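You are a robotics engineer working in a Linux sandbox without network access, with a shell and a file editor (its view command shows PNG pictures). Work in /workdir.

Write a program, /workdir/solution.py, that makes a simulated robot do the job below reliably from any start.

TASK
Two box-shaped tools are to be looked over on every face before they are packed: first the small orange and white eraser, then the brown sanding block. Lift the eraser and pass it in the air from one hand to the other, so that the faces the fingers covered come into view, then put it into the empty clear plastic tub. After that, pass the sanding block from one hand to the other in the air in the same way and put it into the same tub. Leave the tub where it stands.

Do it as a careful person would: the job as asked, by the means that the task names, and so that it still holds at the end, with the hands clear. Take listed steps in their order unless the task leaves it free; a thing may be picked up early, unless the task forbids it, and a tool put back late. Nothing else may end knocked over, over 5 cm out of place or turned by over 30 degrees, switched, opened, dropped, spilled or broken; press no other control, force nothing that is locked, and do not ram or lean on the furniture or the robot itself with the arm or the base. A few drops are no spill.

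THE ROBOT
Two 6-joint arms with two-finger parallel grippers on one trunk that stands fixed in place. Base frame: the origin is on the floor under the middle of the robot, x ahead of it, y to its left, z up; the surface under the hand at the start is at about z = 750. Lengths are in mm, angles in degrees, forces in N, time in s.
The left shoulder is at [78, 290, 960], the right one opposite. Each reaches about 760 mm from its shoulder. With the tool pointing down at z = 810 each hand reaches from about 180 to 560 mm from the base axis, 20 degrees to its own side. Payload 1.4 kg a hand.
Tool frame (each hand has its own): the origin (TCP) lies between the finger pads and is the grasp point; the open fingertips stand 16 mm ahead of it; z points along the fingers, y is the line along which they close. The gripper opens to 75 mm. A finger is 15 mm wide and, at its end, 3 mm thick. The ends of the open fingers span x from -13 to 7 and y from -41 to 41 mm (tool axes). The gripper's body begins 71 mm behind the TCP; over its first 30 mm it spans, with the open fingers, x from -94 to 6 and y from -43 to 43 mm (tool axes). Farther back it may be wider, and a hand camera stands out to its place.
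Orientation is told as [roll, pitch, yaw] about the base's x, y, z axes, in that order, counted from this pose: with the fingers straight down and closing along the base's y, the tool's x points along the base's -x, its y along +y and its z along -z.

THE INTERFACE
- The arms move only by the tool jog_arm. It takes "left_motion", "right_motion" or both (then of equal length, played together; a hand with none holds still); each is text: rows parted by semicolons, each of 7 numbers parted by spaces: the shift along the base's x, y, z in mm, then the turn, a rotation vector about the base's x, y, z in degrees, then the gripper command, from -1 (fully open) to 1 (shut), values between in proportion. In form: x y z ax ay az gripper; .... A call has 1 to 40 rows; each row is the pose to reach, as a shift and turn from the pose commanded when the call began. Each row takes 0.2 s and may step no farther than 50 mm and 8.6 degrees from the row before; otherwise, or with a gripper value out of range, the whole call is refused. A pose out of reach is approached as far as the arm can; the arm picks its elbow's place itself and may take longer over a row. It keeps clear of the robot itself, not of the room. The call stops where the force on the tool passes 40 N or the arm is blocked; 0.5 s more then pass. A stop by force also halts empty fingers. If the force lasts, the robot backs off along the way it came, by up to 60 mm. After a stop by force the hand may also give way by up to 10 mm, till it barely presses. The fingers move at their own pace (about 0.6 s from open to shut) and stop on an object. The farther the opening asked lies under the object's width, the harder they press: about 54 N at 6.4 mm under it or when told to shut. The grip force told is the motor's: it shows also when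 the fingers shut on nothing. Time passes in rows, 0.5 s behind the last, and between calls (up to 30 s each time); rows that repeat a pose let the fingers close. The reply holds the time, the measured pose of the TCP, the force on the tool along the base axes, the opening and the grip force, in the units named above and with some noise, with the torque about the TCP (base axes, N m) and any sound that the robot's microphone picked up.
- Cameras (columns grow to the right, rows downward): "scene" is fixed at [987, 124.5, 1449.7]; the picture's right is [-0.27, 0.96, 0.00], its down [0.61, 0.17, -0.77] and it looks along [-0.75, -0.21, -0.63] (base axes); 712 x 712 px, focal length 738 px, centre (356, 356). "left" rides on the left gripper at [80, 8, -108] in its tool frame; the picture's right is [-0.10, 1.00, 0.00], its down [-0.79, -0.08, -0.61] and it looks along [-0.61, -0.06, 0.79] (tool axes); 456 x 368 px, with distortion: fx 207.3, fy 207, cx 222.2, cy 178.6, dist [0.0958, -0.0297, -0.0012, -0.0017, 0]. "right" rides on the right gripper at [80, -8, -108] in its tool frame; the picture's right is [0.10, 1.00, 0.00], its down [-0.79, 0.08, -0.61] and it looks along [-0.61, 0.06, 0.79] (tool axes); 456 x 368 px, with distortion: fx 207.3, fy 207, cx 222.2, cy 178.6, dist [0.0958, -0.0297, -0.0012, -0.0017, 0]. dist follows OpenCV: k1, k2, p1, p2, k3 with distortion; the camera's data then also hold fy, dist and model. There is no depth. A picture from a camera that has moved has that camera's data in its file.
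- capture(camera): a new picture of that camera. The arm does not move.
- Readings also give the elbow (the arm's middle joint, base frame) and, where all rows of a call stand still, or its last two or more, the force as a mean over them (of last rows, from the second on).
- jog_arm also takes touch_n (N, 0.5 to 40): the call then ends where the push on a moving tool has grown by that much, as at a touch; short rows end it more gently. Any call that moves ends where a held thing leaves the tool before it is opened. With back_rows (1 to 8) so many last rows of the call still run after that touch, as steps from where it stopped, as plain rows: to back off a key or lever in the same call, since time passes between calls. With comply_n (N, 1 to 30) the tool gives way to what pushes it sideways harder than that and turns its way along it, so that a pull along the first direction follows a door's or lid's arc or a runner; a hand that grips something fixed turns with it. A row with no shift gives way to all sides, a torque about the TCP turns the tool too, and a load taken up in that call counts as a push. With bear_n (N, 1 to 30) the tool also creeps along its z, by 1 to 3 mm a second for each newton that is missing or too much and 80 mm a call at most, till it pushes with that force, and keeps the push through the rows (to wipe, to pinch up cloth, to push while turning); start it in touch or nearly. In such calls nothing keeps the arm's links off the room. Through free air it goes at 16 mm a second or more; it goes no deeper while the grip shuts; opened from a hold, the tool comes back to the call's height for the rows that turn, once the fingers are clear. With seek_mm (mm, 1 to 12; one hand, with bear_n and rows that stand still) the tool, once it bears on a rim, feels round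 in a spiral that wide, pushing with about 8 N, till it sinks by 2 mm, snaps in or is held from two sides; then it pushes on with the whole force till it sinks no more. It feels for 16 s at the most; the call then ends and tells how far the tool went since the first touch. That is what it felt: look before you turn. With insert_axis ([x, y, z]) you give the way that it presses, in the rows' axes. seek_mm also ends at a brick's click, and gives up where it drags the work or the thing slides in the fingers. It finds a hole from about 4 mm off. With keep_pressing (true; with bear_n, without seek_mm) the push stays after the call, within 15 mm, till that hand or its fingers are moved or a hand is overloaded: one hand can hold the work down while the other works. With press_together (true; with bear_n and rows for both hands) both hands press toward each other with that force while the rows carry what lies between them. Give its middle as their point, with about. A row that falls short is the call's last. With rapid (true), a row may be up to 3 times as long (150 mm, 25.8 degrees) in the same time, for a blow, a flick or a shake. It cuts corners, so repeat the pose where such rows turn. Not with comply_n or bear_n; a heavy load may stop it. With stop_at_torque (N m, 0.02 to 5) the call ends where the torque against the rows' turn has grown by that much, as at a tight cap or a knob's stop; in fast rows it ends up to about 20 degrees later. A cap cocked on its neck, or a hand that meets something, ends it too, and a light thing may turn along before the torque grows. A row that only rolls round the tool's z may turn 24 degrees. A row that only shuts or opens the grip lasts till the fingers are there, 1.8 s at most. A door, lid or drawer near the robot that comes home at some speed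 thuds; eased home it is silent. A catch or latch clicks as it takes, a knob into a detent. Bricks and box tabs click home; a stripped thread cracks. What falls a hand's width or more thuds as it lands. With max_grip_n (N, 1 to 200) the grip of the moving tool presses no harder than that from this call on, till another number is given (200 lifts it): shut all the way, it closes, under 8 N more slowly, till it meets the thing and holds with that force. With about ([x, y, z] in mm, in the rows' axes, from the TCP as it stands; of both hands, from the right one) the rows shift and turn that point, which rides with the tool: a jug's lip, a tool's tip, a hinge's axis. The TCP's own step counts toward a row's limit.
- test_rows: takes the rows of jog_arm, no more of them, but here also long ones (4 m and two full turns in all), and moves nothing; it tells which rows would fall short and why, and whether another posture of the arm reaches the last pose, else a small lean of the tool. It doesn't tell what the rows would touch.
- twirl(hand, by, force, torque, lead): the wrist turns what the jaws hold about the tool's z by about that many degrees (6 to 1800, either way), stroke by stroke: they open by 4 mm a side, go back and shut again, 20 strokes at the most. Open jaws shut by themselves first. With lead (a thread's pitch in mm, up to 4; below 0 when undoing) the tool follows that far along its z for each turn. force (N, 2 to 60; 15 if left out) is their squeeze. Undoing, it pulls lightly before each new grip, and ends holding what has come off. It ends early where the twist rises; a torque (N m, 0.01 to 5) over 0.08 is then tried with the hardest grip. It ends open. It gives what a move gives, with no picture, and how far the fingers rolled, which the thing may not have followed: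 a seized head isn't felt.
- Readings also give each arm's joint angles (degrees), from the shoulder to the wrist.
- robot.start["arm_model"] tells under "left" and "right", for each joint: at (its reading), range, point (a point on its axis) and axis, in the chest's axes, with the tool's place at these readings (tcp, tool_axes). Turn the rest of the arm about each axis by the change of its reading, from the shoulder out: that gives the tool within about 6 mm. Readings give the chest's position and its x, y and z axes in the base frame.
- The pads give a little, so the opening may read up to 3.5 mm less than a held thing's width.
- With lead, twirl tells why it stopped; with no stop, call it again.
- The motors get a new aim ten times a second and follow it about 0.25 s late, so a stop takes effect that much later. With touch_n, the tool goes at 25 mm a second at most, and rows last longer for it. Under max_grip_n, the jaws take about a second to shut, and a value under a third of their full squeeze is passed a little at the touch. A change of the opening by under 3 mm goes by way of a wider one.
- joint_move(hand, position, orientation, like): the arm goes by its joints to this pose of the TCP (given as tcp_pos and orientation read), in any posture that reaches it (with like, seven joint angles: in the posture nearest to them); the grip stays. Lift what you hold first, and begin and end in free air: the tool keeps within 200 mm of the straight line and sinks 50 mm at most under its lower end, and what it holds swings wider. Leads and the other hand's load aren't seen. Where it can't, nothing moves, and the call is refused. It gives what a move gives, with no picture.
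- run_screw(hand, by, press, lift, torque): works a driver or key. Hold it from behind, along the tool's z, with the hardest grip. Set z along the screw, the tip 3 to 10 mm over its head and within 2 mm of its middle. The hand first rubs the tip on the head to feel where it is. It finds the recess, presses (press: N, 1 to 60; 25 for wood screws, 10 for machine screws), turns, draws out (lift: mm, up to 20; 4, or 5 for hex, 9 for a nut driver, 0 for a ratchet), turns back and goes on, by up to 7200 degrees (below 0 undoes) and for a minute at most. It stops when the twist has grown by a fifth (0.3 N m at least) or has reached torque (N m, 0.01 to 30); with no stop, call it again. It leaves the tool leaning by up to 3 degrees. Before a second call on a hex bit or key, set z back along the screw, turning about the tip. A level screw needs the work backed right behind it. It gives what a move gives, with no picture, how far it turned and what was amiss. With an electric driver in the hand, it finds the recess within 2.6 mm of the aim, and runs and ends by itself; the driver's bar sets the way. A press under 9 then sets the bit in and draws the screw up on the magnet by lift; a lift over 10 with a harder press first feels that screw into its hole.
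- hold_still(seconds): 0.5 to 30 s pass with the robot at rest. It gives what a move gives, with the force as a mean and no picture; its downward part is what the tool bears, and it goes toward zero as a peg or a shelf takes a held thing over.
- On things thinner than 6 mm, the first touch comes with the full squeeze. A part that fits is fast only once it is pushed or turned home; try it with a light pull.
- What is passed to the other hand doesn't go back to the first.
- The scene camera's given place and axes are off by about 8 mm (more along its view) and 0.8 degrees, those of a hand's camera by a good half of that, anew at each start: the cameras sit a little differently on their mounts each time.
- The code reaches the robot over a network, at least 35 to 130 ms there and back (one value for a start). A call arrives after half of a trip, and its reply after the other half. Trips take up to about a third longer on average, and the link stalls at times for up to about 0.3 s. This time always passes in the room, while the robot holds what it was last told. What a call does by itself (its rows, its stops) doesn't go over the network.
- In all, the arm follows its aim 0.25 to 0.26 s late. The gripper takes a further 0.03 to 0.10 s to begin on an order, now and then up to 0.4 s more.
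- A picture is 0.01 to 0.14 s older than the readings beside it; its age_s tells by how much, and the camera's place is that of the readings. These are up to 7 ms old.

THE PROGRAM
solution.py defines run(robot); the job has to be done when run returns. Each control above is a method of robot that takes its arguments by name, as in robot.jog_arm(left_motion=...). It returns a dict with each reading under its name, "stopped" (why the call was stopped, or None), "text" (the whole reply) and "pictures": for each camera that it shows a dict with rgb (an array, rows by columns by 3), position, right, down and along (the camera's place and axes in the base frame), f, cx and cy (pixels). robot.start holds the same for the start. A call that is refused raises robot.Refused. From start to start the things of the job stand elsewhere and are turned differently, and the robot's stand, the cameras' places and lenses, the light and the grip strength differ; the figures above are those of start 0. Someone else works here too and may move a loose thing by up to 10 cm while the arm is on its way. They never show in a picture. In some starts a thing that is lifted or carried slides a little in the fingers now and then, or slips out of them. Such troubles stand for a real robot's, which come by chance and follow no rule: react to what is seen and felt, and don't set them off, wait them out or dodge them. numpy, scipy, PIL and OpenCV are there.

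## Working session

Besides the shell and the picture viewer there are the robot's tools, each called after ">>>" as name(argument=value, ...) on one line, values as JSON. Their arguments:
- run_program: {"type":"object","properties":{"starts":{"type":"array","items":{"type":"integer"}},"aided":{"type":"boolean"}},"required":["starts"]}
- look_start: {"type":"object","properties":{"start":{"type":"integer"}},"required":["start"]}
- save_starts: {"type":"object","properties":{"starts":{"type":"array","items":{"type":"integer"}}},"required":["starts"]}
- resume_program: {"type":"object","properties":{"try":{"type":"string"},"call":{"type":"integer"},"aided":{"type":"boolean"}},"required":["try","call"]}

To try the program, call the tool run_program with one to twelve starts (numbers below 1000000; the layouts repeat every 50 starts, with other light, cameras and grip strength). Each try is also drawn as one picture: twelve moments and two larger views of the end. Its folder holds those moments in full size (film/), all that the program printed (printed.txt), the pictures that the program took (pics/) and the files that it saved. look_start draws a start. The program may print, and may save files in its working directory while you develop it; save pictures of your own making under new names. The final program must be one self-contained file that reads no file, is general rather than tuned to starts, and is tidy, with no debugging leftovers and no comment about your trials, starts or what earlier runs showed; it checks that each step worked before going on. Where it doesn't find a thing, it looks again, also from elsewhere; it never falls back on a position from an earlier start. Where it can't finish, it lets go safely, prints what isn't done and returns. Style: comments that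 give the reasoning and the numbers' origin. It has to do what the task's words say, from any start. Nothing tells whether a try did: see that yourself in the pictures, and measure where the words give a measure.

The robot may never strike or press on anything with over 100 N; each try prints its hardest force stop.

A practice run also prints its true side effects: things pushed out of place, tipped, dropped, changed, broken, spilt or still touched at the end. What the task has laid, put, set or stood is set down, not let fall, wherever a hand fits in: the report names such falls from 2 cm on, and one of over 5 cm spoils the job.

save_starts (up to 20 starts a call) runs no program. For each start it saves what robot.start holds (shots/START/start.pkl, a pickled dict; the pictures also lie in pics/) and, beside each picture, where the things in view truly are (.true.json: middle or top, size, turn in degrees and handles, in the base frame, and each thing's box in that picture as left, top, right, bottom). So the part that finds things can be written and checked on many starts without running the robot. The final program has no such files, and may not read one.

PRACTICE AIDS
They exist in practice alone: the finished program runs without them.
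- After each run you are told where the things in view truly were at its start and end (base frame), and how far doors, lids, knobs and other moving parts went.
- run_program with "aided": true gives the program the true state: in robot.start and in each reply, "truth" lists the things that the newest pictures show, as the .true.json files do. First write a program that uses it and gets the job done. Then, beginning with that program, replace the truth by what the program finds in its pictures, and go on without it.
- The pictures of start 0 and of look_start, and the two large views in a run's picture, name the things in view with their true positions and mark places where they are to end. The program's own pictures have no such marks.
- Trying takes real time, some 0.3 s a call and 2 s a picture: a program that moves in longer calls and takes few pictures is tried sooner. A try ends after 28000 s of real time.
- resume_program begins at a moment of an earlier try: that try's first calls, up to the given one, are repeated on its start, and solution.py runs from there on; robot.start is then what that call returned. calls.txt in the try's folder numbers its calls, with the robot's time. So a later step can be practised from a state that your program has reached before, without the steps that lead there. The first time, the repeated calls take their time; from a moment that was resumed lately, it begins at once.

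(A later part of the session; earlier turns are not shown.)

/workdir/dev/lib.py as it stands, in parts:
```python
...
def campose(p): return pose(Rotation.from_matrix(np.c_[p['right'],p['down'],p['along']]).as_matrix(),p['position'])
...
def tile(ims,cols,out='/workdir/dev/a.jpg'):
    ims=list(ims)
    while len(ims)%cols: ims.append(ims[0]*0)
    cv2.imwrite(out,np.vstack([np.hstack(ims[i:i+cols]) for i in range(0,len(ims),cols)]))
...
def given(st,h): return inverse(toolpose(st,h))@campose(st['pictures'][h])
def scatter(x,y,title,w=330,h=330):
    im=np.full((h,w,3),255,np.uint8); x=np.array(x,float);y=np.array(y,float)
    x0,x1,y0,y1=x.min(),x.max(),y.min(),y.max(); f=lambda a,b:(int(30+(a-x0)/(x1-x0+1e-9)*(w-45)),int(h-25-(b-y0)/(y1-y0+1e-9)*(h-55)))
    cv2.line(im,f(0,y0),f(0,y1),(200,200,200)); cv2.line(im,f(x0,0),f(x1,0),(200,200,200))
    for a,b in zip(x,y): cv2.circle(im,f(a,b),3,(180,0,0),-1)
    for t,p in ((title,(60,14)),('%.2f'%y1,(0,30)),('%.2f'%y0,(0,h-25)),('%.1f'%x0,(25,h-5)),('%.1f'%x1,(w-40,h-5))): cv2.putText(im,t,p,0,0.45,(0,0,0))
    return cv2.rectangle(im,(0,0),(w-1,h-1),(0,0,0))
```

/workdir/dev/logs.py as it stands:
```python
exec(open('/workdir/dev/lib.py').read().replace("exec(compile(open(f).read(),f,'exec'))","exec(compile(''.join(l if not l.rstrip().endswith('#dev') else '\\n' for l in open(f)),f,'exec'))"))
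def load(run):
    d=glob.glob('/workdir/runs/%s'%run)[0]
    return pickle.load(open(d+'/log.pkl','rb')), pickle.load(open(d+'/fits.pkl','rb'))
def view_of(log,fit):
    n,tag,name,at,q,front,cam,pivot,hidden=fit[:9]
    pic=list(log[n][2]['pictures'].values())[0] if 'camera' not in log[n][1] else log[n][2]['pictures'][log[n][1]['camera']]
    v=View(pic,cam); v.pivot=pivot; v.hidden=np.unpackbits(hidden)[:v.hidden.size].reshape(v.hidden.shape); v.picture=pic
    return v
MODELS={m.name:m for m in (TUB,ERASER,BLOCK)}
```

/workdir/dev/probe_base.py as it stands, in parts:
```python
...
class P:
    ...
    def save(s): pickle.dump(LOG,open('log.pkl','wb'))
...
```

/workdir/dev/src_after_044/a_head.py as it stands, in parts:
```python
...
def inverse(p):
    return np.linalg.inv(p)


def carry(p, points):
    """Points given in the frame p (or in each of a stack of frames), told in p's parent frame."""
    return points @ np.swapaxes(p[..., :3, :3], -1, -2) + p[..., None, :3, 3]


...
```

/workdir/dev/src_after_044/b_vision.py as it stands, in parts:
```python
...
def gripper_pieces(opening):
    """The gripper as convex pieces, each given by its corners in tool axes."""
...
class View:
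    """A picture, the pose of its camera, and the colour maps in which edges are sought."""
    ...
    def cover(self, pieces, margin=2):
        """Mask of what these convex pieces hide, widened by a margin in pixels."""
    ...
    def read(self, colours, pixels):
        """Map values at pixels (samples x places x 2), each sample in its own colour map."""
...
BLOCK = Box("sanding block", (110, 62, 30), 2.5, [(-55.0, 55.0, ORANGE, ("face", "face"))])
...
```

View /workdir/dev/a.jpg

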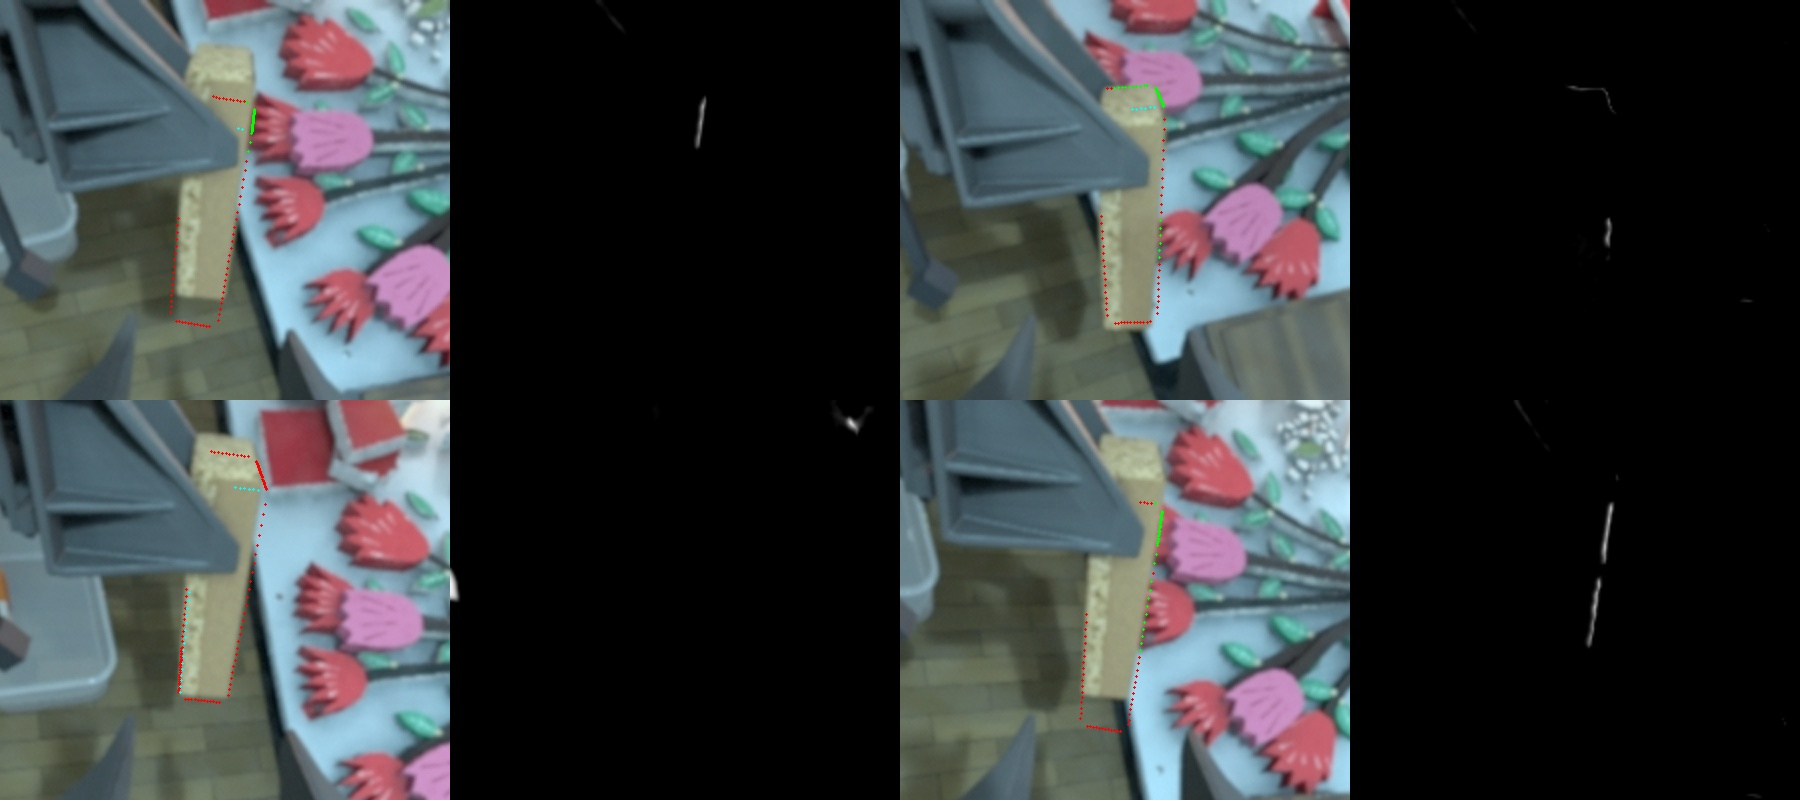

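```bash
cd /workdir; cat src/d_hand.py; nproc; free -g | head -2; du -sh runs
```

```text
# ---------------------------------------------------------------- moving a hand

# How far each joint's command can change before friction lets the joint follow (either way
# from the middle), from the difference between commanded and read angles.
PLAY = np.array([0.2, 0.7, 0.35, 0.2, 0.3, 0.2]) * DEG
ROW_TURN, MOST_ROWS = 6.5 * DEG, 40   # under the interface's 8.6 degrees a row; its rows a call
ROW_STRAIN = 0.06                     # a third of the change at which a stretched arm begins to stray
BRISK, GENTLE = 35.0, 8.0             # mm a row: in free air, and close to things


def beeline(a, b):
    """Closely spaced poses on the straight way from a to b."""
    shift, turn = difference(a, b)
    share = np.linspace(0, 1, 10 + int(np.linalg.norm(shift) + np.linalg.norm(turn) / DEG))[:, None]
    return pose(rot(share * turn) @ a[:3, :3], a[:3, 3] + share * shift)


def camera_pose(picture):
    axes = np.column_stack([picture["right"], picture["down"], picture["along"]])
    return pose(true_axes(axes), picture["position"])


class Hand:
    """One arm with its gripper and camera.  All its poses are as the robot reads them."""

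    def __init__(self, robot, side, readings):
        self.robot, self.side, self.readings = robot, side, readings
        self.arm = Arm(robot.start, side)
        self.grip = -1.0
        self.slack = np.zeros(6)          # where each joint's command stands within its play
        self.box, self.held = None, None  # what it holds, and that box's pose in tool axes
        self.last_look = None             # the picture for which that pose holds
        self.failures = 0                 # steps that have failed since it took that box
        self.way_out = None               # while it is among things: the pose to go back to
        picture = robot.start["pictures"][side]
        self.given_mount = inverse(self.tool) @ camera_pose(picture)
        self.mount, self.calibrated = self.given_mount, False
        self.calibrate(picture)

    def calibrate(self, picture):
        """Learn where the camera truly sits, if the empty fingers show well in this picture."""
        quality, mount = fit_mount(picture, self.given_mount, self.side, self.opening)
        note(self.side, 'mount', quality, difference(self.given_mount, mount)[0]) #dev
        if quality > SEEN:
            self.mount, self.calibrated = mount, True

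    @property
    def tool(self):
        axes = Rotation.from_euler("xyz", self.readings[self.side + "_orientation"], degrees=True)
        return pose(axes.as_matrix() @ DOWN, self.readings[self.side + "_tcp_pos"])

    @property
    def opening(self):
        return self.readings[self.side + "_opening"]

    def jog(self, rows):
        text = ";".join(" ".join("%.2f" % value for value in (*row, self.grip)) for row in rows)
        try:
            self.readings.update(self.robot.jog_arm(**{self.side + "_motion": text}))
        except self.robot.Refused as refusal:
            raise Trouble("a move of the %s hand was refused: %s" % (self.side, refusal))
        if self.readings["stopped"]:
            self.slack = np.zeros(6)
            raise Trouble("the %s hand was stopped: %s" % (self.side, self.readings["stopped"]))

    def set_opening(self, opening):
        grip = 1 - 2 * opening / FULL_OPENING
        if grip != self.grip:
            self.grip = grip
            self.jog(np.zeros((2, 6)))

    def grips(self, box, held):
        """Whether the shut fingers stand on the box, sitting so; the pads give by up to 3.5 mm."""
        width = np.abs(held[1, :3]).round() @ box.size
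        return self.grip == 1 and width - 5 < self.opening < width + 3

    def take(self, box, at):
        """Shut the fingers on a box that is seen at this pose."""
        held, opening = centred(inverse(self.tool) @ at), self.opening
        self.set_opening(0)
        note('closed', self.side, self.opening, held[:3, 3]) #dev
        if not self.grips(box, held):
            self.set_opening(opening)
            raise Trouble("the %s hand did not get the %s" % (self.side, box.name))
        self.box, self.held, self.last_look, self.failures = box, held, None, 0
        self.look()

    def holds(self):
        """Whether the box that the hand took is still in it."""
        if self.box and not self.grips(self.box, self.held):
            self.box = None
        return self.box is not None

    def let_go(self, opening):
        self.box = None
        self.set_opening(opening)

    def follow(self, path, pace):
        """Run along closely spaced poses, the first of which is where the hand is."""
        shifts = np.linalg.norm(np.diff(path[:, :3, 3], axis=0), axis=1)
        turns = np.linalg.norm(rotvec(inverse(path[:-1]) @ path[1:]), axis=1)
        strains = np.abs(np.diff(self.arm.strain(self.arm.joints(path)), axis=0)).max(1)
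        effort = np.append(0, np.cumsum(np.max([shifts / pace, turns / ROW_TURN, strains / ROW_STRAIN], 0)))
        marks = np.linspace(0, effort[-1], 2 + int(effort[-1]))[1:-1]
        poses = path[[0, *np.searchsorted(effort, marks), -1]]
        before = self.arm.joints(self.tool)
        for first in range(0, len(poses) - 1, MOST_ROWS):
            rows = [difference(poses[first], p) for p in poses[first + 1:first + 1 + MOST_ROWS]]
            self.jog([(*shift, *turn / DEG) for shift, turn in rows])
        # A joint that moved was dragged along, so its command leads by the whole play.
        asked = self.arm.joints(path[-1]) - self.arm.joints(path[0])
        moved = self.arm.joints(self.tool) - before
        self.slack = np.where(moved * np.sign(asked) > 0.25 * PLAY, np.sign(moved) * PLAY,
                              np.clip(self.slack + asked - moved, -PLAY, PLAY))

    def go(self, goal, pace=GENTLE, within=2.0, tries=3):
        """Go straight to a pose, and correct till the reading is within so many mm and degrees.

        Returns False if the hand stays behind, as when it rests on something."""
        if self.arm.margin(goal) < -3:
            raise Trouble("the %s hand cannot reach where it should go" % self.side)
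        wanted, in_vain = self.arm.joints(goal), np.zeros(3)
        for _ in range(tries):
            start = self.tool
            if apart(start, goal) < within:
                break
            # Each joint is told to go beyond by the play that it has to take up.
            error = wanted - self.arm.joints(start)
            lead = np.where(np.abs(error) > 0.05 * DEG, np.sign(error) * PLAY - self.slack, 0)
            self.follow(beeline(start, self.arm.tool(wanted + lead)), pace)
            note('    go', apart(start, goal), apart(self.tool, goal)) #dev
            way, made = (difference(start, end)[0] for end in (goal, self.tool))
            in_vain = in_vain + way if made @ way < 0.3 * way @ way else np.zeros(3)
            # Friction swallows less than this; more would only press harder, so it is taken back.
            if np.linalg.norm(in_vain) > 11:
                self.follow(beeline(self.tool, nudged(self.tool, -in_vain)), pace)
                note('    STALL', in_vain) #dev
                return False
        return True

    def travel(self, goal):
        """Go a long way by turning all joints evenly, raised wherever that would lead too low."""
        if apart(self.tool, goal) < 15:
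            return
        start, end = self.arm.joints(self.tool), self.arm.joints(goal)
        joints = np.linspace(start, end, 10 + int(4 * np.abs(end - start).max() / DEG))
        points, height = gripper_points(FULL_OPENING, 30), TRAVEL_Z
        if self.box:
            # A load that slides may swing down by half its length, so the way arches by that.
            points = np.vstack([points, carry(self.held, self.box.corners)])
            places = self.arm.tool(joints)[:, :2, 3]
            from_ends = np.linalg.norm(places[:, None] - places[[0, -1]], axis=-1).min(1)
            height = height + np.minimum(from_ends / 2, self.box.size[0] / 2)
        for _ in range(2):
            lowest = carry(self.arm.tool(joints), points)[..., 2].min(1)
            joints = self.arm.raised(joints, np.maximum(height - lowest, 0))
        path = self.arm.tool(joints)
        self.follow(np.concatenate([beeline(self.tool, path[0]), path, beeline(path[-1], goal)]), BRISK)
        note(self.side, 'travel off', *difference(self.tool, goal), 'margin', self.arm.margin(path).min()) #dev
        # In free air the hand ends within 20 mm of its goal; farther off, it presses on something.
        if apart(self.tool, goal) > 28:
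            self.relent(goal)
            raise Trouble("the %s hand did not get to where it was sent" % self.side)

    def relent(self, goal):
        """Stop pressing: take back as much of the command as the hand has stayed behind its goal."""
        self.follow(beeline(self.tool, nudged(self.tool, difference(goal, self.tool)[0])), BRISK)

    def withdraw(self):
        """Go back out from among things."""
        if self.way_out is not None:
            self.follow(beeline(self.tool, self.way_out), 2 * GENTLE)
            self.way_out = None

    def park(self):
        """Out to the side, clear of the other arm and of the scene camera's view; a load stays over the table."""
        x, pitch = (420, 20 * DEG) if self.box else (300, 0)
        self.travel(pose(rot(-pitch * Y) @ DOWN, (x, 460 * SIDE[self.side], 980)))

    def look(self, aloft=False):
        """A new picture from the hand's camera, with the hand's own parts and its load masked."""
        picture = self.robot.capture(camera=self.side)["pictures"][self.side]
        if not (self.calibrated or self.box):
            self.calibrate(picture)
        tool = camera_pose(picture) @ inverse(self.given_mount)
        view = View(picture, tool @ self.mount)
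        view.pivot, view.aloft = tool[:3, 3], aloft or self.box is not None
        view.hidden = view.cover([carry(tool, piece) for piece in gripper_pieces(self.opening)], 3)
        view.picture = picture #dev
        if self.box:
            self.check_load(view, tool)
            view.hidden |= view.cover([carry(tool @ self.held, self.box.corners)], 4)
        return view

    def inspect_load(self):
        """Learn how the box sits now, before a plan is made for it."""
        with contextlib.suppress(Misfit):
            self.look()

    def check_load(self, view, tool):
        """Make sure that the box is still held, and that it sits as it did."""
        box, before = self.box, self.held
        if not self.holds():
            raise Trouble("the %s hand has lost the %s" % (self.side, box.name))
        self.last_look = self.last_look or view
        if self.last_look is view or looks_the_same(view, self.last_look, box, tool @ before):
            show(view, 'same', box, tool @ self.held, 1, extra=(tool, before)) #dev
            return
        quality, held = refit_held(view, tool, box, before)
        show(view, 'load', box, tool @ held, quality, extra=(tool, before)) #dev
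        if quality < SEEN / 2:
            raise Trouble("the %s hand does not see how the %s sits in it" % (self.side, box.name))
        # After a doubtful fit the old pose is kept, and the next picture is fitted again.
        if quality > SEEN:
            self.held, self.last_look = held, view
        note('load', self.side, quality, self.held[:3, 3], rotvec(self.held @ lengthwise(self.held)) / DEG, 'op', self.opening) #dev
        if apart(before, self.held) > 5:
            raise Misfit("the %s has shifted in the %s hand" % (box.name, self.side))


class Watch:
    """A thing at rest as one hand's camera sees it, while that hand closes in on it.

    The hand's errors of reading go into the pose that it sees, so they cancel when the hand is
    steered by that pose.  Goals are tool poses in the thing's own axes."""

    def __init__(self, hand, model, at, in_front=None):
        self.hand, self.model, self.at, self.in_front = hand, model, at, in_front
        self.first_axes = at[:3, :3]
        self.up = upper_side(at)[1] @ at[:3, :3] if in_front is None else None

    def look(self, least=SEEN):
        # One picture tells a box's turn only roughly; tied to the first look's, it cannot creep.
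        prior = near(pose(self.first_axes, self.at[:3, 3]), 5, 2 * DEG)
        view = self.hand.look(aloft=self.in_front is not None)
        quality, at = track(view, self.model, self.at, prior, 8, self.in_front)
        show(view, 'watch', self.model, at, quality, self.in_front, extra=(self.at, self.first_axes)) #dev
        note('watch', self.model.name, quality, difference(self.at, at)[0], difference(self.at, at)[1] / DEG) #dev
        if quality < least:
            raise Trouble("the %s is not where the %s hand last saw it" % (self.model.name, self.hand.side))
        if quality > SEEN:
            self.at = at

    def advance(self, goal, **options):
        """Move to a goal.  A standing thing that seems tilted shows by how much the hand's own tilt
        is misread; the shift is turned back by that, so that the hand goes truly down and not askew."""
        shift, turn = difference(self.hand.tool, self.at @ goal)
        if self.up is not None:
            shift = rot(turn_onto(self.at[:3, :3] @ self.up, Z)) @ shift
        return self.hand.go(nudged(self.hand.tool, shift, turn), **options)

    def steer(self, goal, looks, within=3.0, least=SEEN):
        """Move and look in turn till the hand is seen to be at the goal, within so many mm and degrees."""
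        free = self.advance(goal)
        for _ in range(looks):
            self.look(least)
            note('  steer', difference(self.hand.tool, self.at @ goal)[0], difference(self.hand.tool, self.at @ goal)[1] / DEG) #dev
            # A hand that rests on something only a little short of its goal is there.
            if apart(self.hand.tool, self.at @ goal) < (within if free else 2 * within):
                return
            if not free:
                raise Trouble("the %s hand is held up on its way to the %s" % (self.hand.side, self.model.name))
            free = self.advance(goal)

    def way_out(self, way):
        """The pose above the hand's present one, along a way that is given in the thing's axes."""
        level = rot(turn_onto(self.at[:3, :3] @ self.up, Z)) @ self.at[:3, :3]
        return nudged(self.hand.tool, HOVER * level @ way)
2
               total        used        free      shared  buff/cache   available
Mem:               3           0           3           0           0           3
14G	runs
```

```bash
cd /workdir; cat > dev/t_cast.py <<'E'
exec(open('/workdir/dev/logs.py').read())
rows=[]
for run in sorted(glob.glob('/workdir/runs/0[34]*_start*')):
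    try: log,fits=load(run.split('/')[-1])
    except Exception as e: continue
    st=log[0][2]
    if 'left' not in st['pictures']: continue
    for f in fits:
        if f[2]!='sanding block' or f[3] is None or (f[4]<0.75 and not (run.endswith('047_start46') and f[1]=='pass')): continue
        if f[1] not in('hover','watch','pass','same','after','survey'): continue
        n=f[0]
        if 'camera' not in log[n][1]: continue
        side=log[n][1]['camera']
        v=view_of(log,f); rgb=v.picture['rgb'].astype(float)
        m=cv2.erode(v.cover([carry(f[3],BLOCK.corners)],0),np.ones((7,7)))>0
        if side=='scene': grey=np.ones(3)*np.nan
        else:
            op=[l[2][side+'_opening'] for l in log[:n+1] if side+'_opening' in l[2]][-1]
            tool=campose(v.picture)@inverse(given(st,side))
            g=cv2.erode(v.cover([carry(tool,p) for p in gripper_pieces(op)[1:]],0),np.ones((9,9)))>0
            g&=~m
            grey=np.median(rgb[g],0); grey=np.array([np.median(rgb[g][:,0]/(rgb[g][:,1]+1e-3)),1,np.median(rgb[g][:,2]/(rgb[g][:,1]+1e-3))])*grey[1]
            if f[1]!='same': m&=v.hidden==0
        if f[5] is not None: m&=v.cover([carry(f[3],p) for p in f[5]])==0
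        if m.sum()<50: continue
        rows.append((run.split('/')[-1],n,side,f[1],grey,np.median(rgb[m],0),rgb.reshape(-1,3).mean(0)))
pickle.dump(rows,open('/workdir/dev/cast.pkl','wb')); print(len(rows))
E
time python3 dev/t_cast.py; python3 - <<'E'
import pickle,numpy as np
np.set_printoptions(precision=2,suppress=True,linewidth=200)
rows=pickle.load(open('/workdir/dev/cast.pkl','rb'))
for r in rows:
    if r[0] in('047_start46',): print(r[:4],'grey',r[4][1],r[4]/r[4][1],'block',r[5][1],r[5]/r[5][1],'mean',r[6]/r[6][1])
E
```

```text
1275
('047_start46', 3, 'scene', 'survey') grey nan [nan nan nan] block 119.0 [1.35 1.   0.62] mean [1.16 1.   0.85]
('047_start46', 30, 'scene', 'survey') grey nan [nan nan nan] block 119.0 [1.35 1.   0.62] mean [1.16 1.   0.85]
('047_start46', 116, 'scene', 'survey') grey nan [nan nan nan] block 119.0 [1.35 1.   0.62] mean [1.16 1.   0.85]
('047_start46', 119, 'left', 'hover') grey 36.0 [1.18 1.   0.88] block 101.0 [1.37 1.   0.64] mean [1.27 1.   0.83]
('047_start46', 123, 'left', 'watch') grey 34.0 [1.23 1.   0.87] block 77.0 [1.38 1.   0.62] mean [1.3  1.   0.82]
('047_start46', 126, 'left', 'watch') grey 39.0 [1.21 1.   0.87] block 85.0 [1.38 1.   0.64] mean [1.29 1.   0.82]
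('047_start46', 129, 'left', 'watch') grey 38.0 [1.23 1.   0.86] block 81.0 [1.38 1.   0.62] mean [1.3 1.  0.8]
('047_start46', 131, 'left', 'same') grey 38.0 [1.22 1.   0.86] block 83.0 [1.4  1.   0.63] mean [1.3 1.  0.8]
('047_start46', 133, 'left', 'same') grey 35.0 [1.21 1.   0.87] block 82.0 [1.39 1.   0.63] mean [1.3  1.   0.82]
('047_start46', 135, 'left', 'same') grey 22.0 [1.14 1.   0.86] block 59.0 [1.39 1.   0.61] mean [1.08 1.   0.88]
('047_start46', 138, 'right', 'pass') grey 77.0 [0.72 1.   1.13] block 133.0 [0.98 1.   0.76] mean [0.87 1.   1.04]
('047_start46', 140, 'right', 'pass') grey 80.0 [0.72 1.   1.13] block 135.0 [0.98 1.   0.76] mean [0.86 1.   1.04]
('047_start46', 149, 'right', 'pass') grey 67.0 [0.72 1.   1.13] block 121.0 [0.98 1.   0.76] mean [0.86 1.   1.03]
('047_start46', 151, 'right', 'pass') grey 70.0 [0.72 1.   1.13] block 138.0 [0.97 1.   0.75] mean [0.86 1.   1.03]
('047_start46', 167, 'left', 'hover') grey 32.0 [1.07 1.   0.92] block 99.0 [1.41 1.   0.63] mean [1.29 1.   0.77]
('047_start46', 170, 'left', 'watch') grey 37.0 [1.08 1.   0.92] block 101.0 [1.42 1.   0.64] mean [1.31 1.   0.74]
('047_start46', 172, 'left', 'watch') grey 34.0 [1.09 1.   0.92] block 96.0 [1.41 1.   0.64] mean [1.31 1.   0.72]
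('047_start46', 174, 'left', 'same') grey 36.0 [1.09 1.   0.92] block 101.0 [1.4  1.   0.63] mean [1.31 1.   0.72]
('047_start46', 176, 'left', 'same') grey 36.0 [1.08 1.   0.92] block 86.0 [1.4  1.   0.63] mean [1.31 1.   0.75]
('047_start46', 178, 'left', 'same') grey 19.0 [1.16 1.   0.82] block 60.0 [1.38 1.   0.62] mean [1.08 1.   0.88]
('047_start46', 181, 'right', 'pass') grey 79.0 [0.72 1.   1.13] block 134.0 [0.99 1.   0.76] mean [0.87 1.   1.04]
('047_start46', 183, 'right', 'pass') grey 79.0 [0.72 1.   1.13] block 130.0 [0.98 1.   0.76] mean [0.87 1.   1.04]
('047_start46', 192, 'left', 'same') grey 24.0 [1.14 1.   0.87] block 65.0 [1.38 1.   0.6 ] mean [1.08 1.   0.88]
('047_start46', 193, 'left', 'same') grey 21.0 [1.15 1.   0.86] block 59.0 [1.39 1.   0.61] mean [1.08 1.   0.88]
('047_start46', 195, 'right', 'pass') grey 72.0 [0.72 1.   1.12] block 134.0 [0.99 1.   0.75] mean [0.88 1.   1.03]
('047_start46', 197, 'right', 'pass') grey 75.0 [0.72 1.   1.12] block 138.0 [0.99 1.   0.76] mean [0.88 1.   1.04]
real	0m27.399s
user	0m24.466s
sys	0m1.754s
```

```bash
cd /workdir; cat > dev/t_cast2.py <<'E'
exec(open('/workdir/dev/lib.py').read())
np.set_printoptions(precision=2,suppress=True,linewidth=200)
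rows=pickle.load(open('/workdir/dev/cast.pkl','rb'))
import collections
d=collections.defaultdict(list)
for r in rows: d[(int(r[0].split('start')[1]),r[2])].append(r)
H=[];S=[]
for k,v in sorted(d.items()):
    b=np.array([r[5]/r[5][1] for r in v]); g=np.array([r[4]/r[4][1] for r in v])
    (S if k[1]=='scene' else H).append((k,np.median(b,0),np.median(g,0),np.ptp(b,axis=0),np.ptp(g,axis=0),len(v)))
print(len(H),len(S))
pc=[0,2,5,25,50,75,95,100]
print('hand block R/G',np.percentile([h[1][0] for h in H],pc)); print('hand block B/G',np.percentile([h[1][2] for h in H],pc))
print('scene block R/G',np.percentile([h[1][0] for h in S],pc)); print('scene block B/G',np.percentile([h[1][2] for h in S],pc))
print('grey R/G',np.percentile([h[2][0] for h in H],pc)); print('grey B/G',np.percentile([h[2][2] for h in H],pc))
R=[r for r in rows if r[2]!='scene']
print('per picture block/grey R',np.percentile([r[5][0]/r[5][1]/(r[4][0]/r[4][1]) for r in R],pc)); print('B',np.percentile([r[5][2]/r[5][1]/(r[4][2]/r[4][1]) for r in R],pc))
print('ptp block',np.percentile([h[3][0] for h in H],pc),'ptp grey',np.percentile([h[4][0] for h in H],pc))
for h in sorted(H,key=lambda h:h[1][0])[:8]: print(h)
for h in sorted(S,key=lambda h:h[1][0])[:5]: print(h[:2])
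tile([scatter([h[2][0] for h in H],[h[1][0] for h in H],'R/G block vs grey',450,450),scatter([h[2][2] for h in H],[h[1][2] for h in H],'B/G block vs grey',450,450),scatter([h[1][0] for h in H],[h[1][2] for h in H],'block B/G vs R/G',450,450)],3)
E
python3 dev/t_cast2.py
```

```text
94 43
hand block R/G [0.98 1.2  1.23 1.28 1.37 1.42 1.46 1.54]
hand block B/G [0.57 0.59 0.6  0.62 0.64 0.66 0.69 0.76]
scene block R/G [1.29 1.31 1.35 1.39 1.45 1.49 1.55 1.57]
scene block B/G [0.57 0.57 0.57 0.59 0.62 0.64 0.65 0.65]
grey R/G [0.72 0.93 0.95 1.01 1.05 1.08 1.14 1.19]
grey B/G [0.84 0.86 0.87 0.9  0.92 0.96 1.   1.13]
per picture block/grey R [0.9  1.15 1.19 1.25 1.3  1.33 1.37 1.43]
B [0.62 0.65 0.66 0.67 0.68 0.7  0.74 1.08]
ptp block [0.01 0.03 0.04 0.06 0.09 0.15 0.2  0.5 ] ptp grey [0.   0.01 0.03 0.06 0.09 0.11 0.15 0.2 ]
((46, 'right'), array([0.98, 1.  , 0.76]), array([0.72, 1.  , 1.13]), array([0.01, 0.  , 0.01]), array([0.01, 0.  , 0.  ]), 8)
((173, 'right'), array([1.2 , 1.  , 0.62]), array([0.95, 1.  , 0.86]), array([0.15, 0.  , 0.07]), array([0.08, 0.  , 0.11]), 12)
((205, 'right'), array([1.2 , 1.  , 0.69]), array([0.96, 1.  , 1.01]), array([0.14, 0.  , 0.07]), array([0.08, 0.  , 0.06]), 11)
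((218, 'right'), array([1.21, 1.  , 0.7 ]), array([0.93, 1.  , 1.04]), array([0.09, 0.  , 0.08]), array([0.03, 0.  , 0.05]), 12)
((159, 'right'), array([1.23, 1.  , 0.69]), array([0.95, 1.  , 1.01]), array([0.14, 0.  , 0.05]), array([0.08, 0.  , 0.06]), 12)
((168, 'right'), array([1.23, 1.  , 0.65]), array([0.96, 1.  , 0.96]), array([0.08, 0.  , 0.07]), array([0.05, 0.  , 0.06]), 10)
((171, 'right'), array([1.23, 1.  , 0.69]), array([1., 1., 1.]), array([0.19, 0.  , 0.06]), array([0.11, 0.  , 0.11]), 11)
((164, 'right'), array([1.24, 1.  , 0.66]), array([0.94, 1.  , 0.94]), array([0.12, 0.  , 0.12]), array([0.06, 0.  , 0.09]), 12)
((200, 'scene'), array([1.29, 1.  , 0.64]))
((158, 'scene'), array([1.32, 1.  , 0.65]))
((208, 'scene'), array([1.35, 1.  , 0.65]))
((172, 'scene'), array([1.35, 1.  , 0.61]))
((46, 'scene'), array([1.35, 1.  , 0.62]))
```

View /workdir/dev/a.jpg

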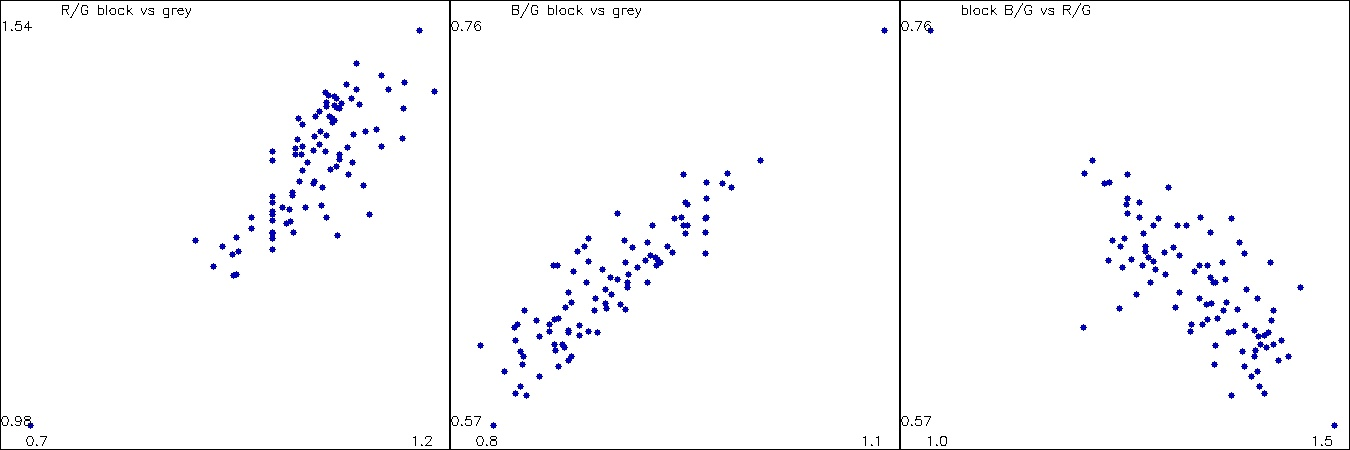

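```bash
cd /workdir; cat > dev/t_cast3.py <<'E'
exec(open('/workdir/dev/logs.py').read())
np.set_printoptions(precision=2,suppress=True,linewidth=200)
log,fits=load(sys.argv[1]); st=log[0][2]
tags={f[0]:f[1] for f in fits}
ims=[]
for n,l in enumerate(log):
    for side,pic in l[2].get('pictures',{}).items():
        if side!=sys.argv[2] or (n and l[0]!='capture'): continue
        op=[l[2][side+'_opening'] for l in log[:n+1] if side+'_opening' in l[2]][-1]
        v=View(pic,campose(pic)); tool=campose(pic)@inverse(given(st,side)); rgb=pic['rgb'].astype(float)
        P=gripper_pieces(op)
        out=[]
        for ps in (P[1:],P[:1]):
            g=cv2.erode(v.cover([carry(tool,p) for p in ps],0),np.ones((9,9)))>0
            c=np.median(rgb[g]/(rgb[g][:,1:2]+1e-3),0); out+=[c[[0,2]],np.median(rgb[g][:,1]),g.sum()]
        m=rgb.reshape(-1,3).mean(0)
        print(n,tags.get(n),'op %.0f'%op,*out,'mean',m[[0,2]]/m[1],round(m[1]))
        im=pic['rgb'][...,::-1].copy(); g=cv2.erode(v.cover([carry(tool,p) for p in P[1:]],0),np.ones((9,9)))
        cv2.drawContours(im,cv2.findContours(g,cv2.RETR_LIST,cv2.CHAIN_APPROX_NONE)[0],-1,(0,255,0),1); ims.append(im)
tile(ims[::max(1,len(ims)//12)][:12],4)
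E
python3 dev/t_cast3.py 047_start46 right
```

```text
0 None op 75 [0.76 1.11] 50.0 28532 [0.76 1.12] 48.0 29158 mean [0.86 0.94] 68
6 neartub op 40 [0.74 1.12] 50.0 22681 [0.74 1.12] 61.0 29158 mean [0.88 0.96] 86
9 watch op 40 [0.74 1.12] 45.0 22681 [0.74 1.12] 66.0 29158 mean [0.87 0.97] 80
11 watch op 40 [0.73 1.13] 43.0 22681 [0.73 1.13] 56.0 29158 mean [0.87 0.97] 76
14 watch op 40 [0.73 1.13] 45.0 22681 [0.73 1.13] 53.0 29158 mean [0.87 0.95] 75
18 watch op 40 [0.74 1.12] 48.0 22681 [0.74 1.13] 57.0 29158 mean [0.87 0.94] 80
21 watch op 40 [0.73 1.12] 41.0 22681 [0.73 1.13] 51.0 29158 mean [0.88 0.92] 69
23 same op 21 [0.73 1.12] 43.0 19660 [0.74 1.13] 51.0 29158 mean [0.88 0.93] 72
25 same op 21 [0.74 1.13] 51.0 19660 [0.74 1.12] 66.0 29158 mean [0.89 0.96] 89
33 neartub op 40 [0.73 1.1 ] 34.0 22673 [0.73 1.1 ] 44.0 29158 mean [0.86 0.98] 79
36 watch op 40 [0.75 1.11] 47.0 22673 [0.75 1.11] 61.0 29158 mean [0.88 0.96] 93
38 watch op 40 [0.74 1.12] 38.0 22673 [0.74 1.11] 49.0 29158 mean [0.87 0.97] 75
40 watch op 40 [0.73 1.11] 39.0 22673 [0.74 1.11] 50.0 29158 mean [0.88 0.94] 72
42 watch op 40 [0.73 1.11] 40.0 22673 [0.74 1.11] 50.0 29158 mean [0.88 0.93] 74
44 watch op 40 [0.74 1.11] 41.0 22673 [0.74 1.11] 52.0 29158 mean [0.88 0.94] 77
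47 watch op 40 [0.72 1.11] 33.0 22673 [0.73 1.11] 41.0 29158 mean [0.88 0.92] 61
49 same op 21 [0.71 1.12] 34.0 19568 [0.73 1.11] 45.0 29158 mean [0.88 0.93] 65
51 load op 21 [0.73 1.12] 42.0 19568 [0.74 1.11] 58.0 29158 mean [0.87 0.96] 86
60 neartub op 39 [0.72 1.13] 56.0 22434 [0.71 1.12] 57.0 29158 mean [0.88 1.  ] 81
64 watch op 39 [0.72 1.12] 54.0 22434 [0.72 1.13] 57.0 29158 mean [0.89 0.96] 78
66 watch op 39 [0.72 1.12] 55.0 22434 [0.72 1.13] 58.0 29158 mean [0.88 0.95] 81
70 watch op 40 [0.72 1.12] 57.0 22681 [0.72 1.13] 61.0 29158 mean [0.88 0.93] 82
72 watch op 40 [0.72 1.12] 57.0 22624 [0.72 1.13] 62.0 29158 mean [0.89 0.93] 84
77 same op 21 [0.72 1.12] 53.0 19707 [0.72 1.13] 58.0 29158 mean [0.88 0.93] 82
79 same op 21 [0.72 1.13] 55.0 19707 [0.72 1.12] 60.0 29158 mean [0.86 0.99] 87
81 load op 21 [0.83 1.  ] 24.0 19707 [0.82 1.03] 26.0 29158 mean [0.81 1.03] 135
138 pass op 56 [0.74 1.12] 81.0 25367 [0.72 1.13] 80.0 29158 mean [0.87 1.04] 83
140 pass op 56 [0.73 1.12] 83.0 25367 [0.72 1.13] 83.0 29158 mean [0.86 1.04] 83
149 pass op 56 [0.73 1.12] 74.0 25367 [0.71 1.13] 74.0 29158 mean [0.86 1.03] 72
151 pass op 56 [0.74 1.12] 79.0 25367 [0.71 1.13] 80.0 29158 mean [0.86 1.03] 75
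158 survey op 6 [0.73 1.13] 45.0 18087 [0.74 1.13] 51.0 29158 mean [0.89 0.93] 73
181 pass op 56 [0.74 1.12] 83.0 25298 [0.72 1.13] 81.0 29158 mean [0.87 1.04] 89
183 pass op 56 [0.73 1.12] 83.0 25298 [0.72 1.13] 82.0 29158 mean [0.87 1.04] 86
195 pass op 56 [0.74 1.12] 74.0 25298 [0.72 1.13] 79.0 29158 mean [0.88 1.03] 82
197 pass op 56 [0.73 1.12] 78.0 25298 [0.72 1.13] 82.0 29158 mean [0.88 1.04] 84
204 survey op 75 [0.75 1.11] 54.0 28493 [0.74 1.13] 60.0 29158 mean [0.88 0.93] 77
206 survey op 75 [0.75 1.12] 58.0 28493 [0.74 1.13] 60.0 29158 mean [0.9  0.93] 76
208 survey op 75 [0.75 1.11] 58.0 28493 [0.73 1.13] 62.0 29158 mean [0.89 0.98] 89
```

View /workdir/dev/a.jpg

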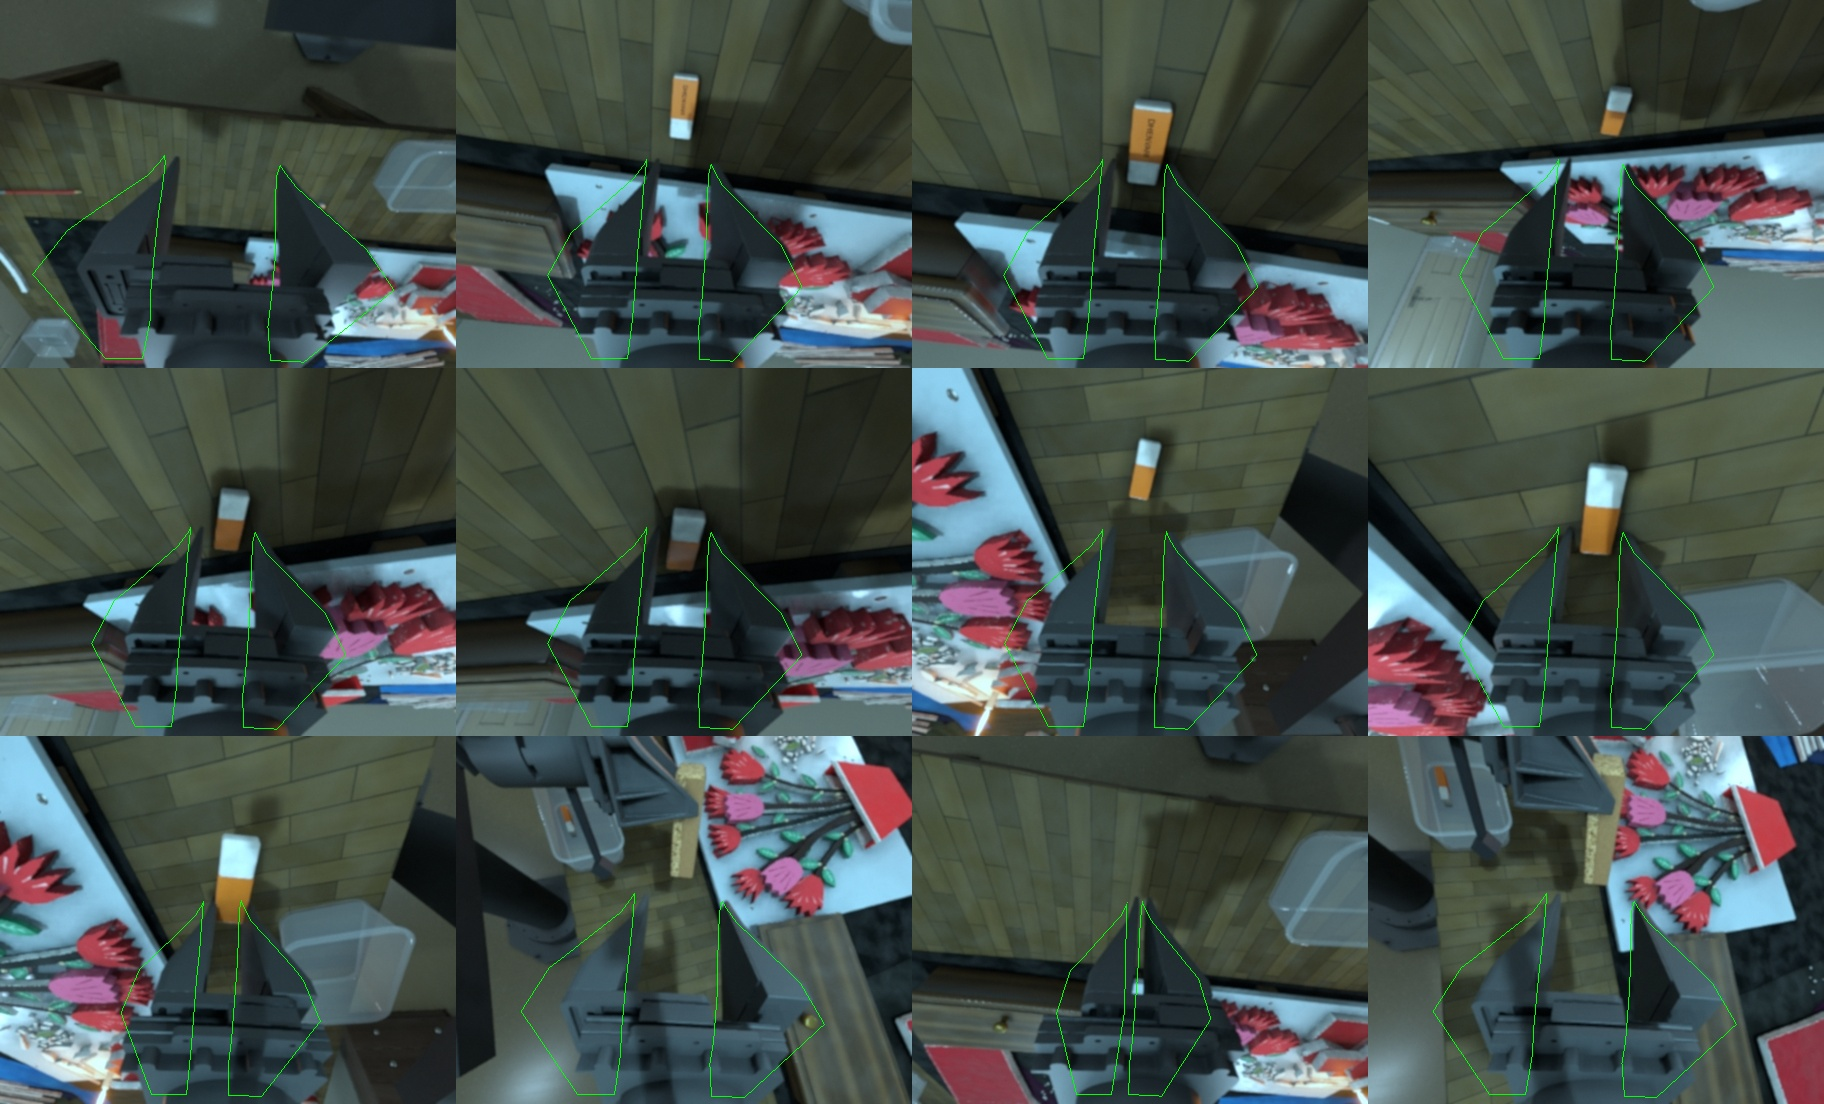

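```bash
cd /workdir; ls shots | wc -l; cat > dev/t_cast4.py <<'E'
exec(open('/workdir/dev/lib.py').read())
from PIL import Image
import os
np.set_printoptions(precision=2,suppress=True,linewidth=200)
seen={}
for d in glob.glob('/workdir/shots/*')+glob.glob('/workdir/runs/*_start*'):
    s=int(d.split('/')[-1].split('start')[-1])
    if s in seen: continue
    if not all(os.path.exists(d+'/pics/000_%s.png'%c) for c in ('left','right','scene')): continue
    r={}
    for c in ('left','right','scene'):
        rgb=np.array(Image.open(d+'/pics/000_%s.png'%c).convert('RGB')).astype(float)
        m=rgb.reshape(-1,3).mean(0)
        g=rgb[280:345,170:280].reshape(-1,3)
        r[c]=(m[[0,2]]/m[1], np.median(g/(g[:,1:2]+1e-3),0)[[0,2]], np.median(g[:,1]))
    seen[s]=r
print(len(seen))
pc=[0,1,2,5,25,50,75,95,99,100]
for c in ('left','right','scene'):
    for i,nm in ((0,'mean'),(1,'grey')):
        a=np.array([r[c][i] for r in seen.values()]); print(c,nm,'R',np.percentile(a[:,0],pc),'B',np.percentile(a[:,1],pc))
for c in ('left','right'):
    o=sorted(seen,key=lambda s:seen[s][c][1][0])
    print(c,[(s,seen[s][c][1]) for s in o[:6]+o[-3:]])
o=sorted(seen,key=lambda s:seen[s]['scene'][0][0]); print([(s,seen[s]['scene'][0]) for s in o[:6]+o[-3:]])
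print([(s,seen[s]['right'][1]) for s in seen if s%50==46])
E
python3 dev/t_cast4.py; ls runs/046_start46/pics | head -5
```

```text
160
261
left mean R [0.94 1.04 1.08 1.13 1.16 1.19 1.22 1.26 1.28 1.32] B [0.71 0.72 0.73 0.74 0.78 0.79 0.81 0.85 0.87 0.92]
left grey R [0.77 0.87 0.91 0.97 1.   1.03 1.05 1.1  1.12 1.15] B [0.82 0.85 0.86 0.87 0.92 0.94 0.97 1.03 1.05 1.1 ]
right mean R [0.86 1.02 1.04 1.06 1.11 1.14 1.18 1.24 1.32 1.36] B [0.71 0.72 0.74 0.75 0.78 0.8  0.82 0.86 0.89 0.94]
right grey R [0.74 0.9  0.9  0.94 1.   1.02 1.05 1.11 1.16 1.22] B [0.83 0.83 0.85 0.88 0.92 0.95 1.   1.03 1.07 1.13]
scene mean R [0.92 1.06 1.07 1.1  1.15 1.18 1.21 1.25 1.3  1.34] B [0.74 0.75 0.76 0.78 0.82 0.84 0.87 0.91 0.92 1.04]
scene grey R [0.78 0.96 0.97 1.   1.07 1.14 1.18 1.24 1.32 2.05] B [0.59 0.65 0.67 0.69 0.74 0.86 0.95 1.   1.05 1.15]
left [(121, array([0.77, 1.1 ])), (310, array([0.81, 1.05])), (20, array([0.87, 1.05])), (339, array([0.87, 0.96])), (59, array([0.88, 1.06])), (107, array([0.91, 1.  ])), (215, array([1.12, 0.87])), (231, array([1.13, 0.86])), (1, array([1.15, 0.88]))]
right [(46, array([0.74, 1.13])), (22, array([0.87, 1.08])), (20, array([0.9 , 1.03])), (134, array([0.9 , 1.05])), (15, array([0.9, 1. ])), (224, array([0.9 , 1.03])), (34, array([1.19, 0.87])), (121, array([1.2 , 0.83])), (215, array([1.22, 0.83]))]
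[(71, array([0.92, 1.04])), (174, array([1.04, 0.9 ])), (101, array([1.06, 0.87])), (7, array([1.06, 0.91])), (27, array([1.07, 0.91])), (238, array([1.07, 0.81])), (111, array([1.3 , 0.83])), (122, array([1.33, 0.8 ])), (265, array([1.34, 0.79]))]
[(46, array([0.74, 1.13]))]
000_left.json
000_left.png
000_right.json
000_right.png
000_scene.json
```

```bash
cd /workdir; cat dev/t_find.py; ls shots | sort -n | tr '\n' ' '; ls -d runs/*start310 runs/*start121 runs/*start71 2>/dev/null; python3 -c "
from PIL import Image
im=Image.new('RGB',(712*2,712))
for i,n in enumerate([71,122]): im.paste(Image.open(f'shots/{n}/pics/000_scene.png').convert('RGB'),(i*712,0))
im.save('dev/a.jpg',quality=85)"
```

```text
import os; os.environ['OMP_NUM_THREADS']=os.environ['OPENBLAS_NUM_THREADS']='1'
exec(open('/workdir/dev/logs.py').read())
cv2.setNumThreads(1)
from multiprocessing import Pool
def one(s):
    st=start(s); T=truth(s); p=st['pictures']['scene']; v=View(p,campose(p)); out={}
    for m,k in ((ERASER,'eraser'),(BLOCK,'sanding block'),(TUB,'scrap tub')):
        if m.name[0] not in WHAT: continue
        q,at=find_tub(v) if m is TUB else find_box(v,m)
        if k not in T or at is None: out[m.name]=(q,np.nan,np.nan,-1); continue
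        at=levelled(v,m,at); per=360 if m is ERASER else 180
        out[m.name]=(q,np.linalg.norm(at[:2,3]-T[k]['centre'][:2]),abs((yaw(at)-T[k]['yaw']+per/2)%per-per/2),upper_side(at)[0])
    return s,out
WHAT=sys.argv[1]
S=sorted(int(x) for x in os.listdir('/workdir/shots'))
R=Pool(2).map(one,S,4)
pickle.dump(R,open('/workdir/dev/find_%s.pkl'%sys.argv[2],'wb'))
for name in R[0][1]:
    a=np.array([r[name] for _,r in R]); ok=(a[:,1]<65)&(a[:,2]<15)&(a[:,3]==2)
    print(name,'n',len(a),'right&sure',(ok&(a[:,0]>=SURE)).sum(),'right&fair',(ok&(a[:,0]>FAIR)&(a[:,0]<SURE)).sum(),'below fair',(a[:,0]<=FAIR).sum(),'wrong&>fair',(~ok&(a[:,0]>FAIR)).sum())
    for (s,_),x,o in zip(R,a,ok):
        if not o or x[0]<SURE: print('   ',s,'q %.2f off %.0f yaw %.0f up %d'%tuple(x))
0 1 2 3 4 5 6 7 8 9 10 11 12 13 14 15 16 17 18 19 20 21 22 23 24 25 26 27 28 29 30 31 32 33 34 35 36 37 38 39 200 201 202 203 204 205 206 207 208 209 210 211 212 213 214 215 216 217 218 219 220 221 222 223 224 225 226 227 228 229 230 231 232 233 234 235 236 237 238 239 250 251 252 253 254 255 256 257 258 259 260 261 262 263 264 265 266 267 268 269 270 271 272 273 274 275 276 277 278 279 280 281 282 283 284 285 286 287 288 289 300 301 302 303 304 305 306 307 308 309 310 311 312 313 314 315 316 317 318 319 320 321 322 323 324 325 326 327 328 329 330 331 332 333 334 335 336 337 338 339 runs/021_start71
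runs/022_start71
runs/024_start121Traceback (most recent call last):
  File "<string>", line 4, in <module>
    for i,n in enumerate([71,122]): im.paste(Image.open(f'shots/{n}/pics/000_scene.png').convert('RGB'),(i*712,0))
                                             ~~~~~~~~~~^^^^^^^^^^^^^^^^^^^^^^^^^^^^^^^^^
    fp = builtins.open(filename, "rb")
FileNotFoundError: [Errno 2] No such file or directory: 'shots/71/pics/000_scene.png'
```

View /workdir/dev/a.jpg

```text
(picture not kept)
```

>>> save_starts(starts=[46,71,121,122,101,174,59,107,134,111])

```text
shots/46: start.pkl, pics/000_scene.true.json, pics/000_right.true.json, pics/000_left.true.json
shots/71: start.pkl, pics/000_scene.true.json, pics/000_right.true.json, pics/000_left.true.json
shots/121: start.pkl, pics/000_scene.true.json, pics/000_right.true.json, pics/000_left.true.json
shots/122: start.pkl, pics/000_scene.true.json, pics/000_right.true.json, pics/000_left.true.json
shots/101: start.pkl, pics/000_scene.true.json, pics/000_right.true.json, pics/000_left.true.json
shots/174: start.pkl, pics/000_scene.true.json, pics/000_right.true.json, pics/000_left.true.json
shots/59: start.pkl, pics/000_scene.true.json, pics/000_right.true.json, pics/000_left.true.json
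shots/107: start.pkl, pics/000_scene.true.json, pics/000_right.true.json, pics/000_left.true.json
shots/134: start.pkl, pics/000_scene.true.json, pics/000_right.true.json, pics/000_left.true.json
shots/111: start.pkl, pics/000_scene.true.json, pics/000_right.true.json, pics/000_left.true.json
```

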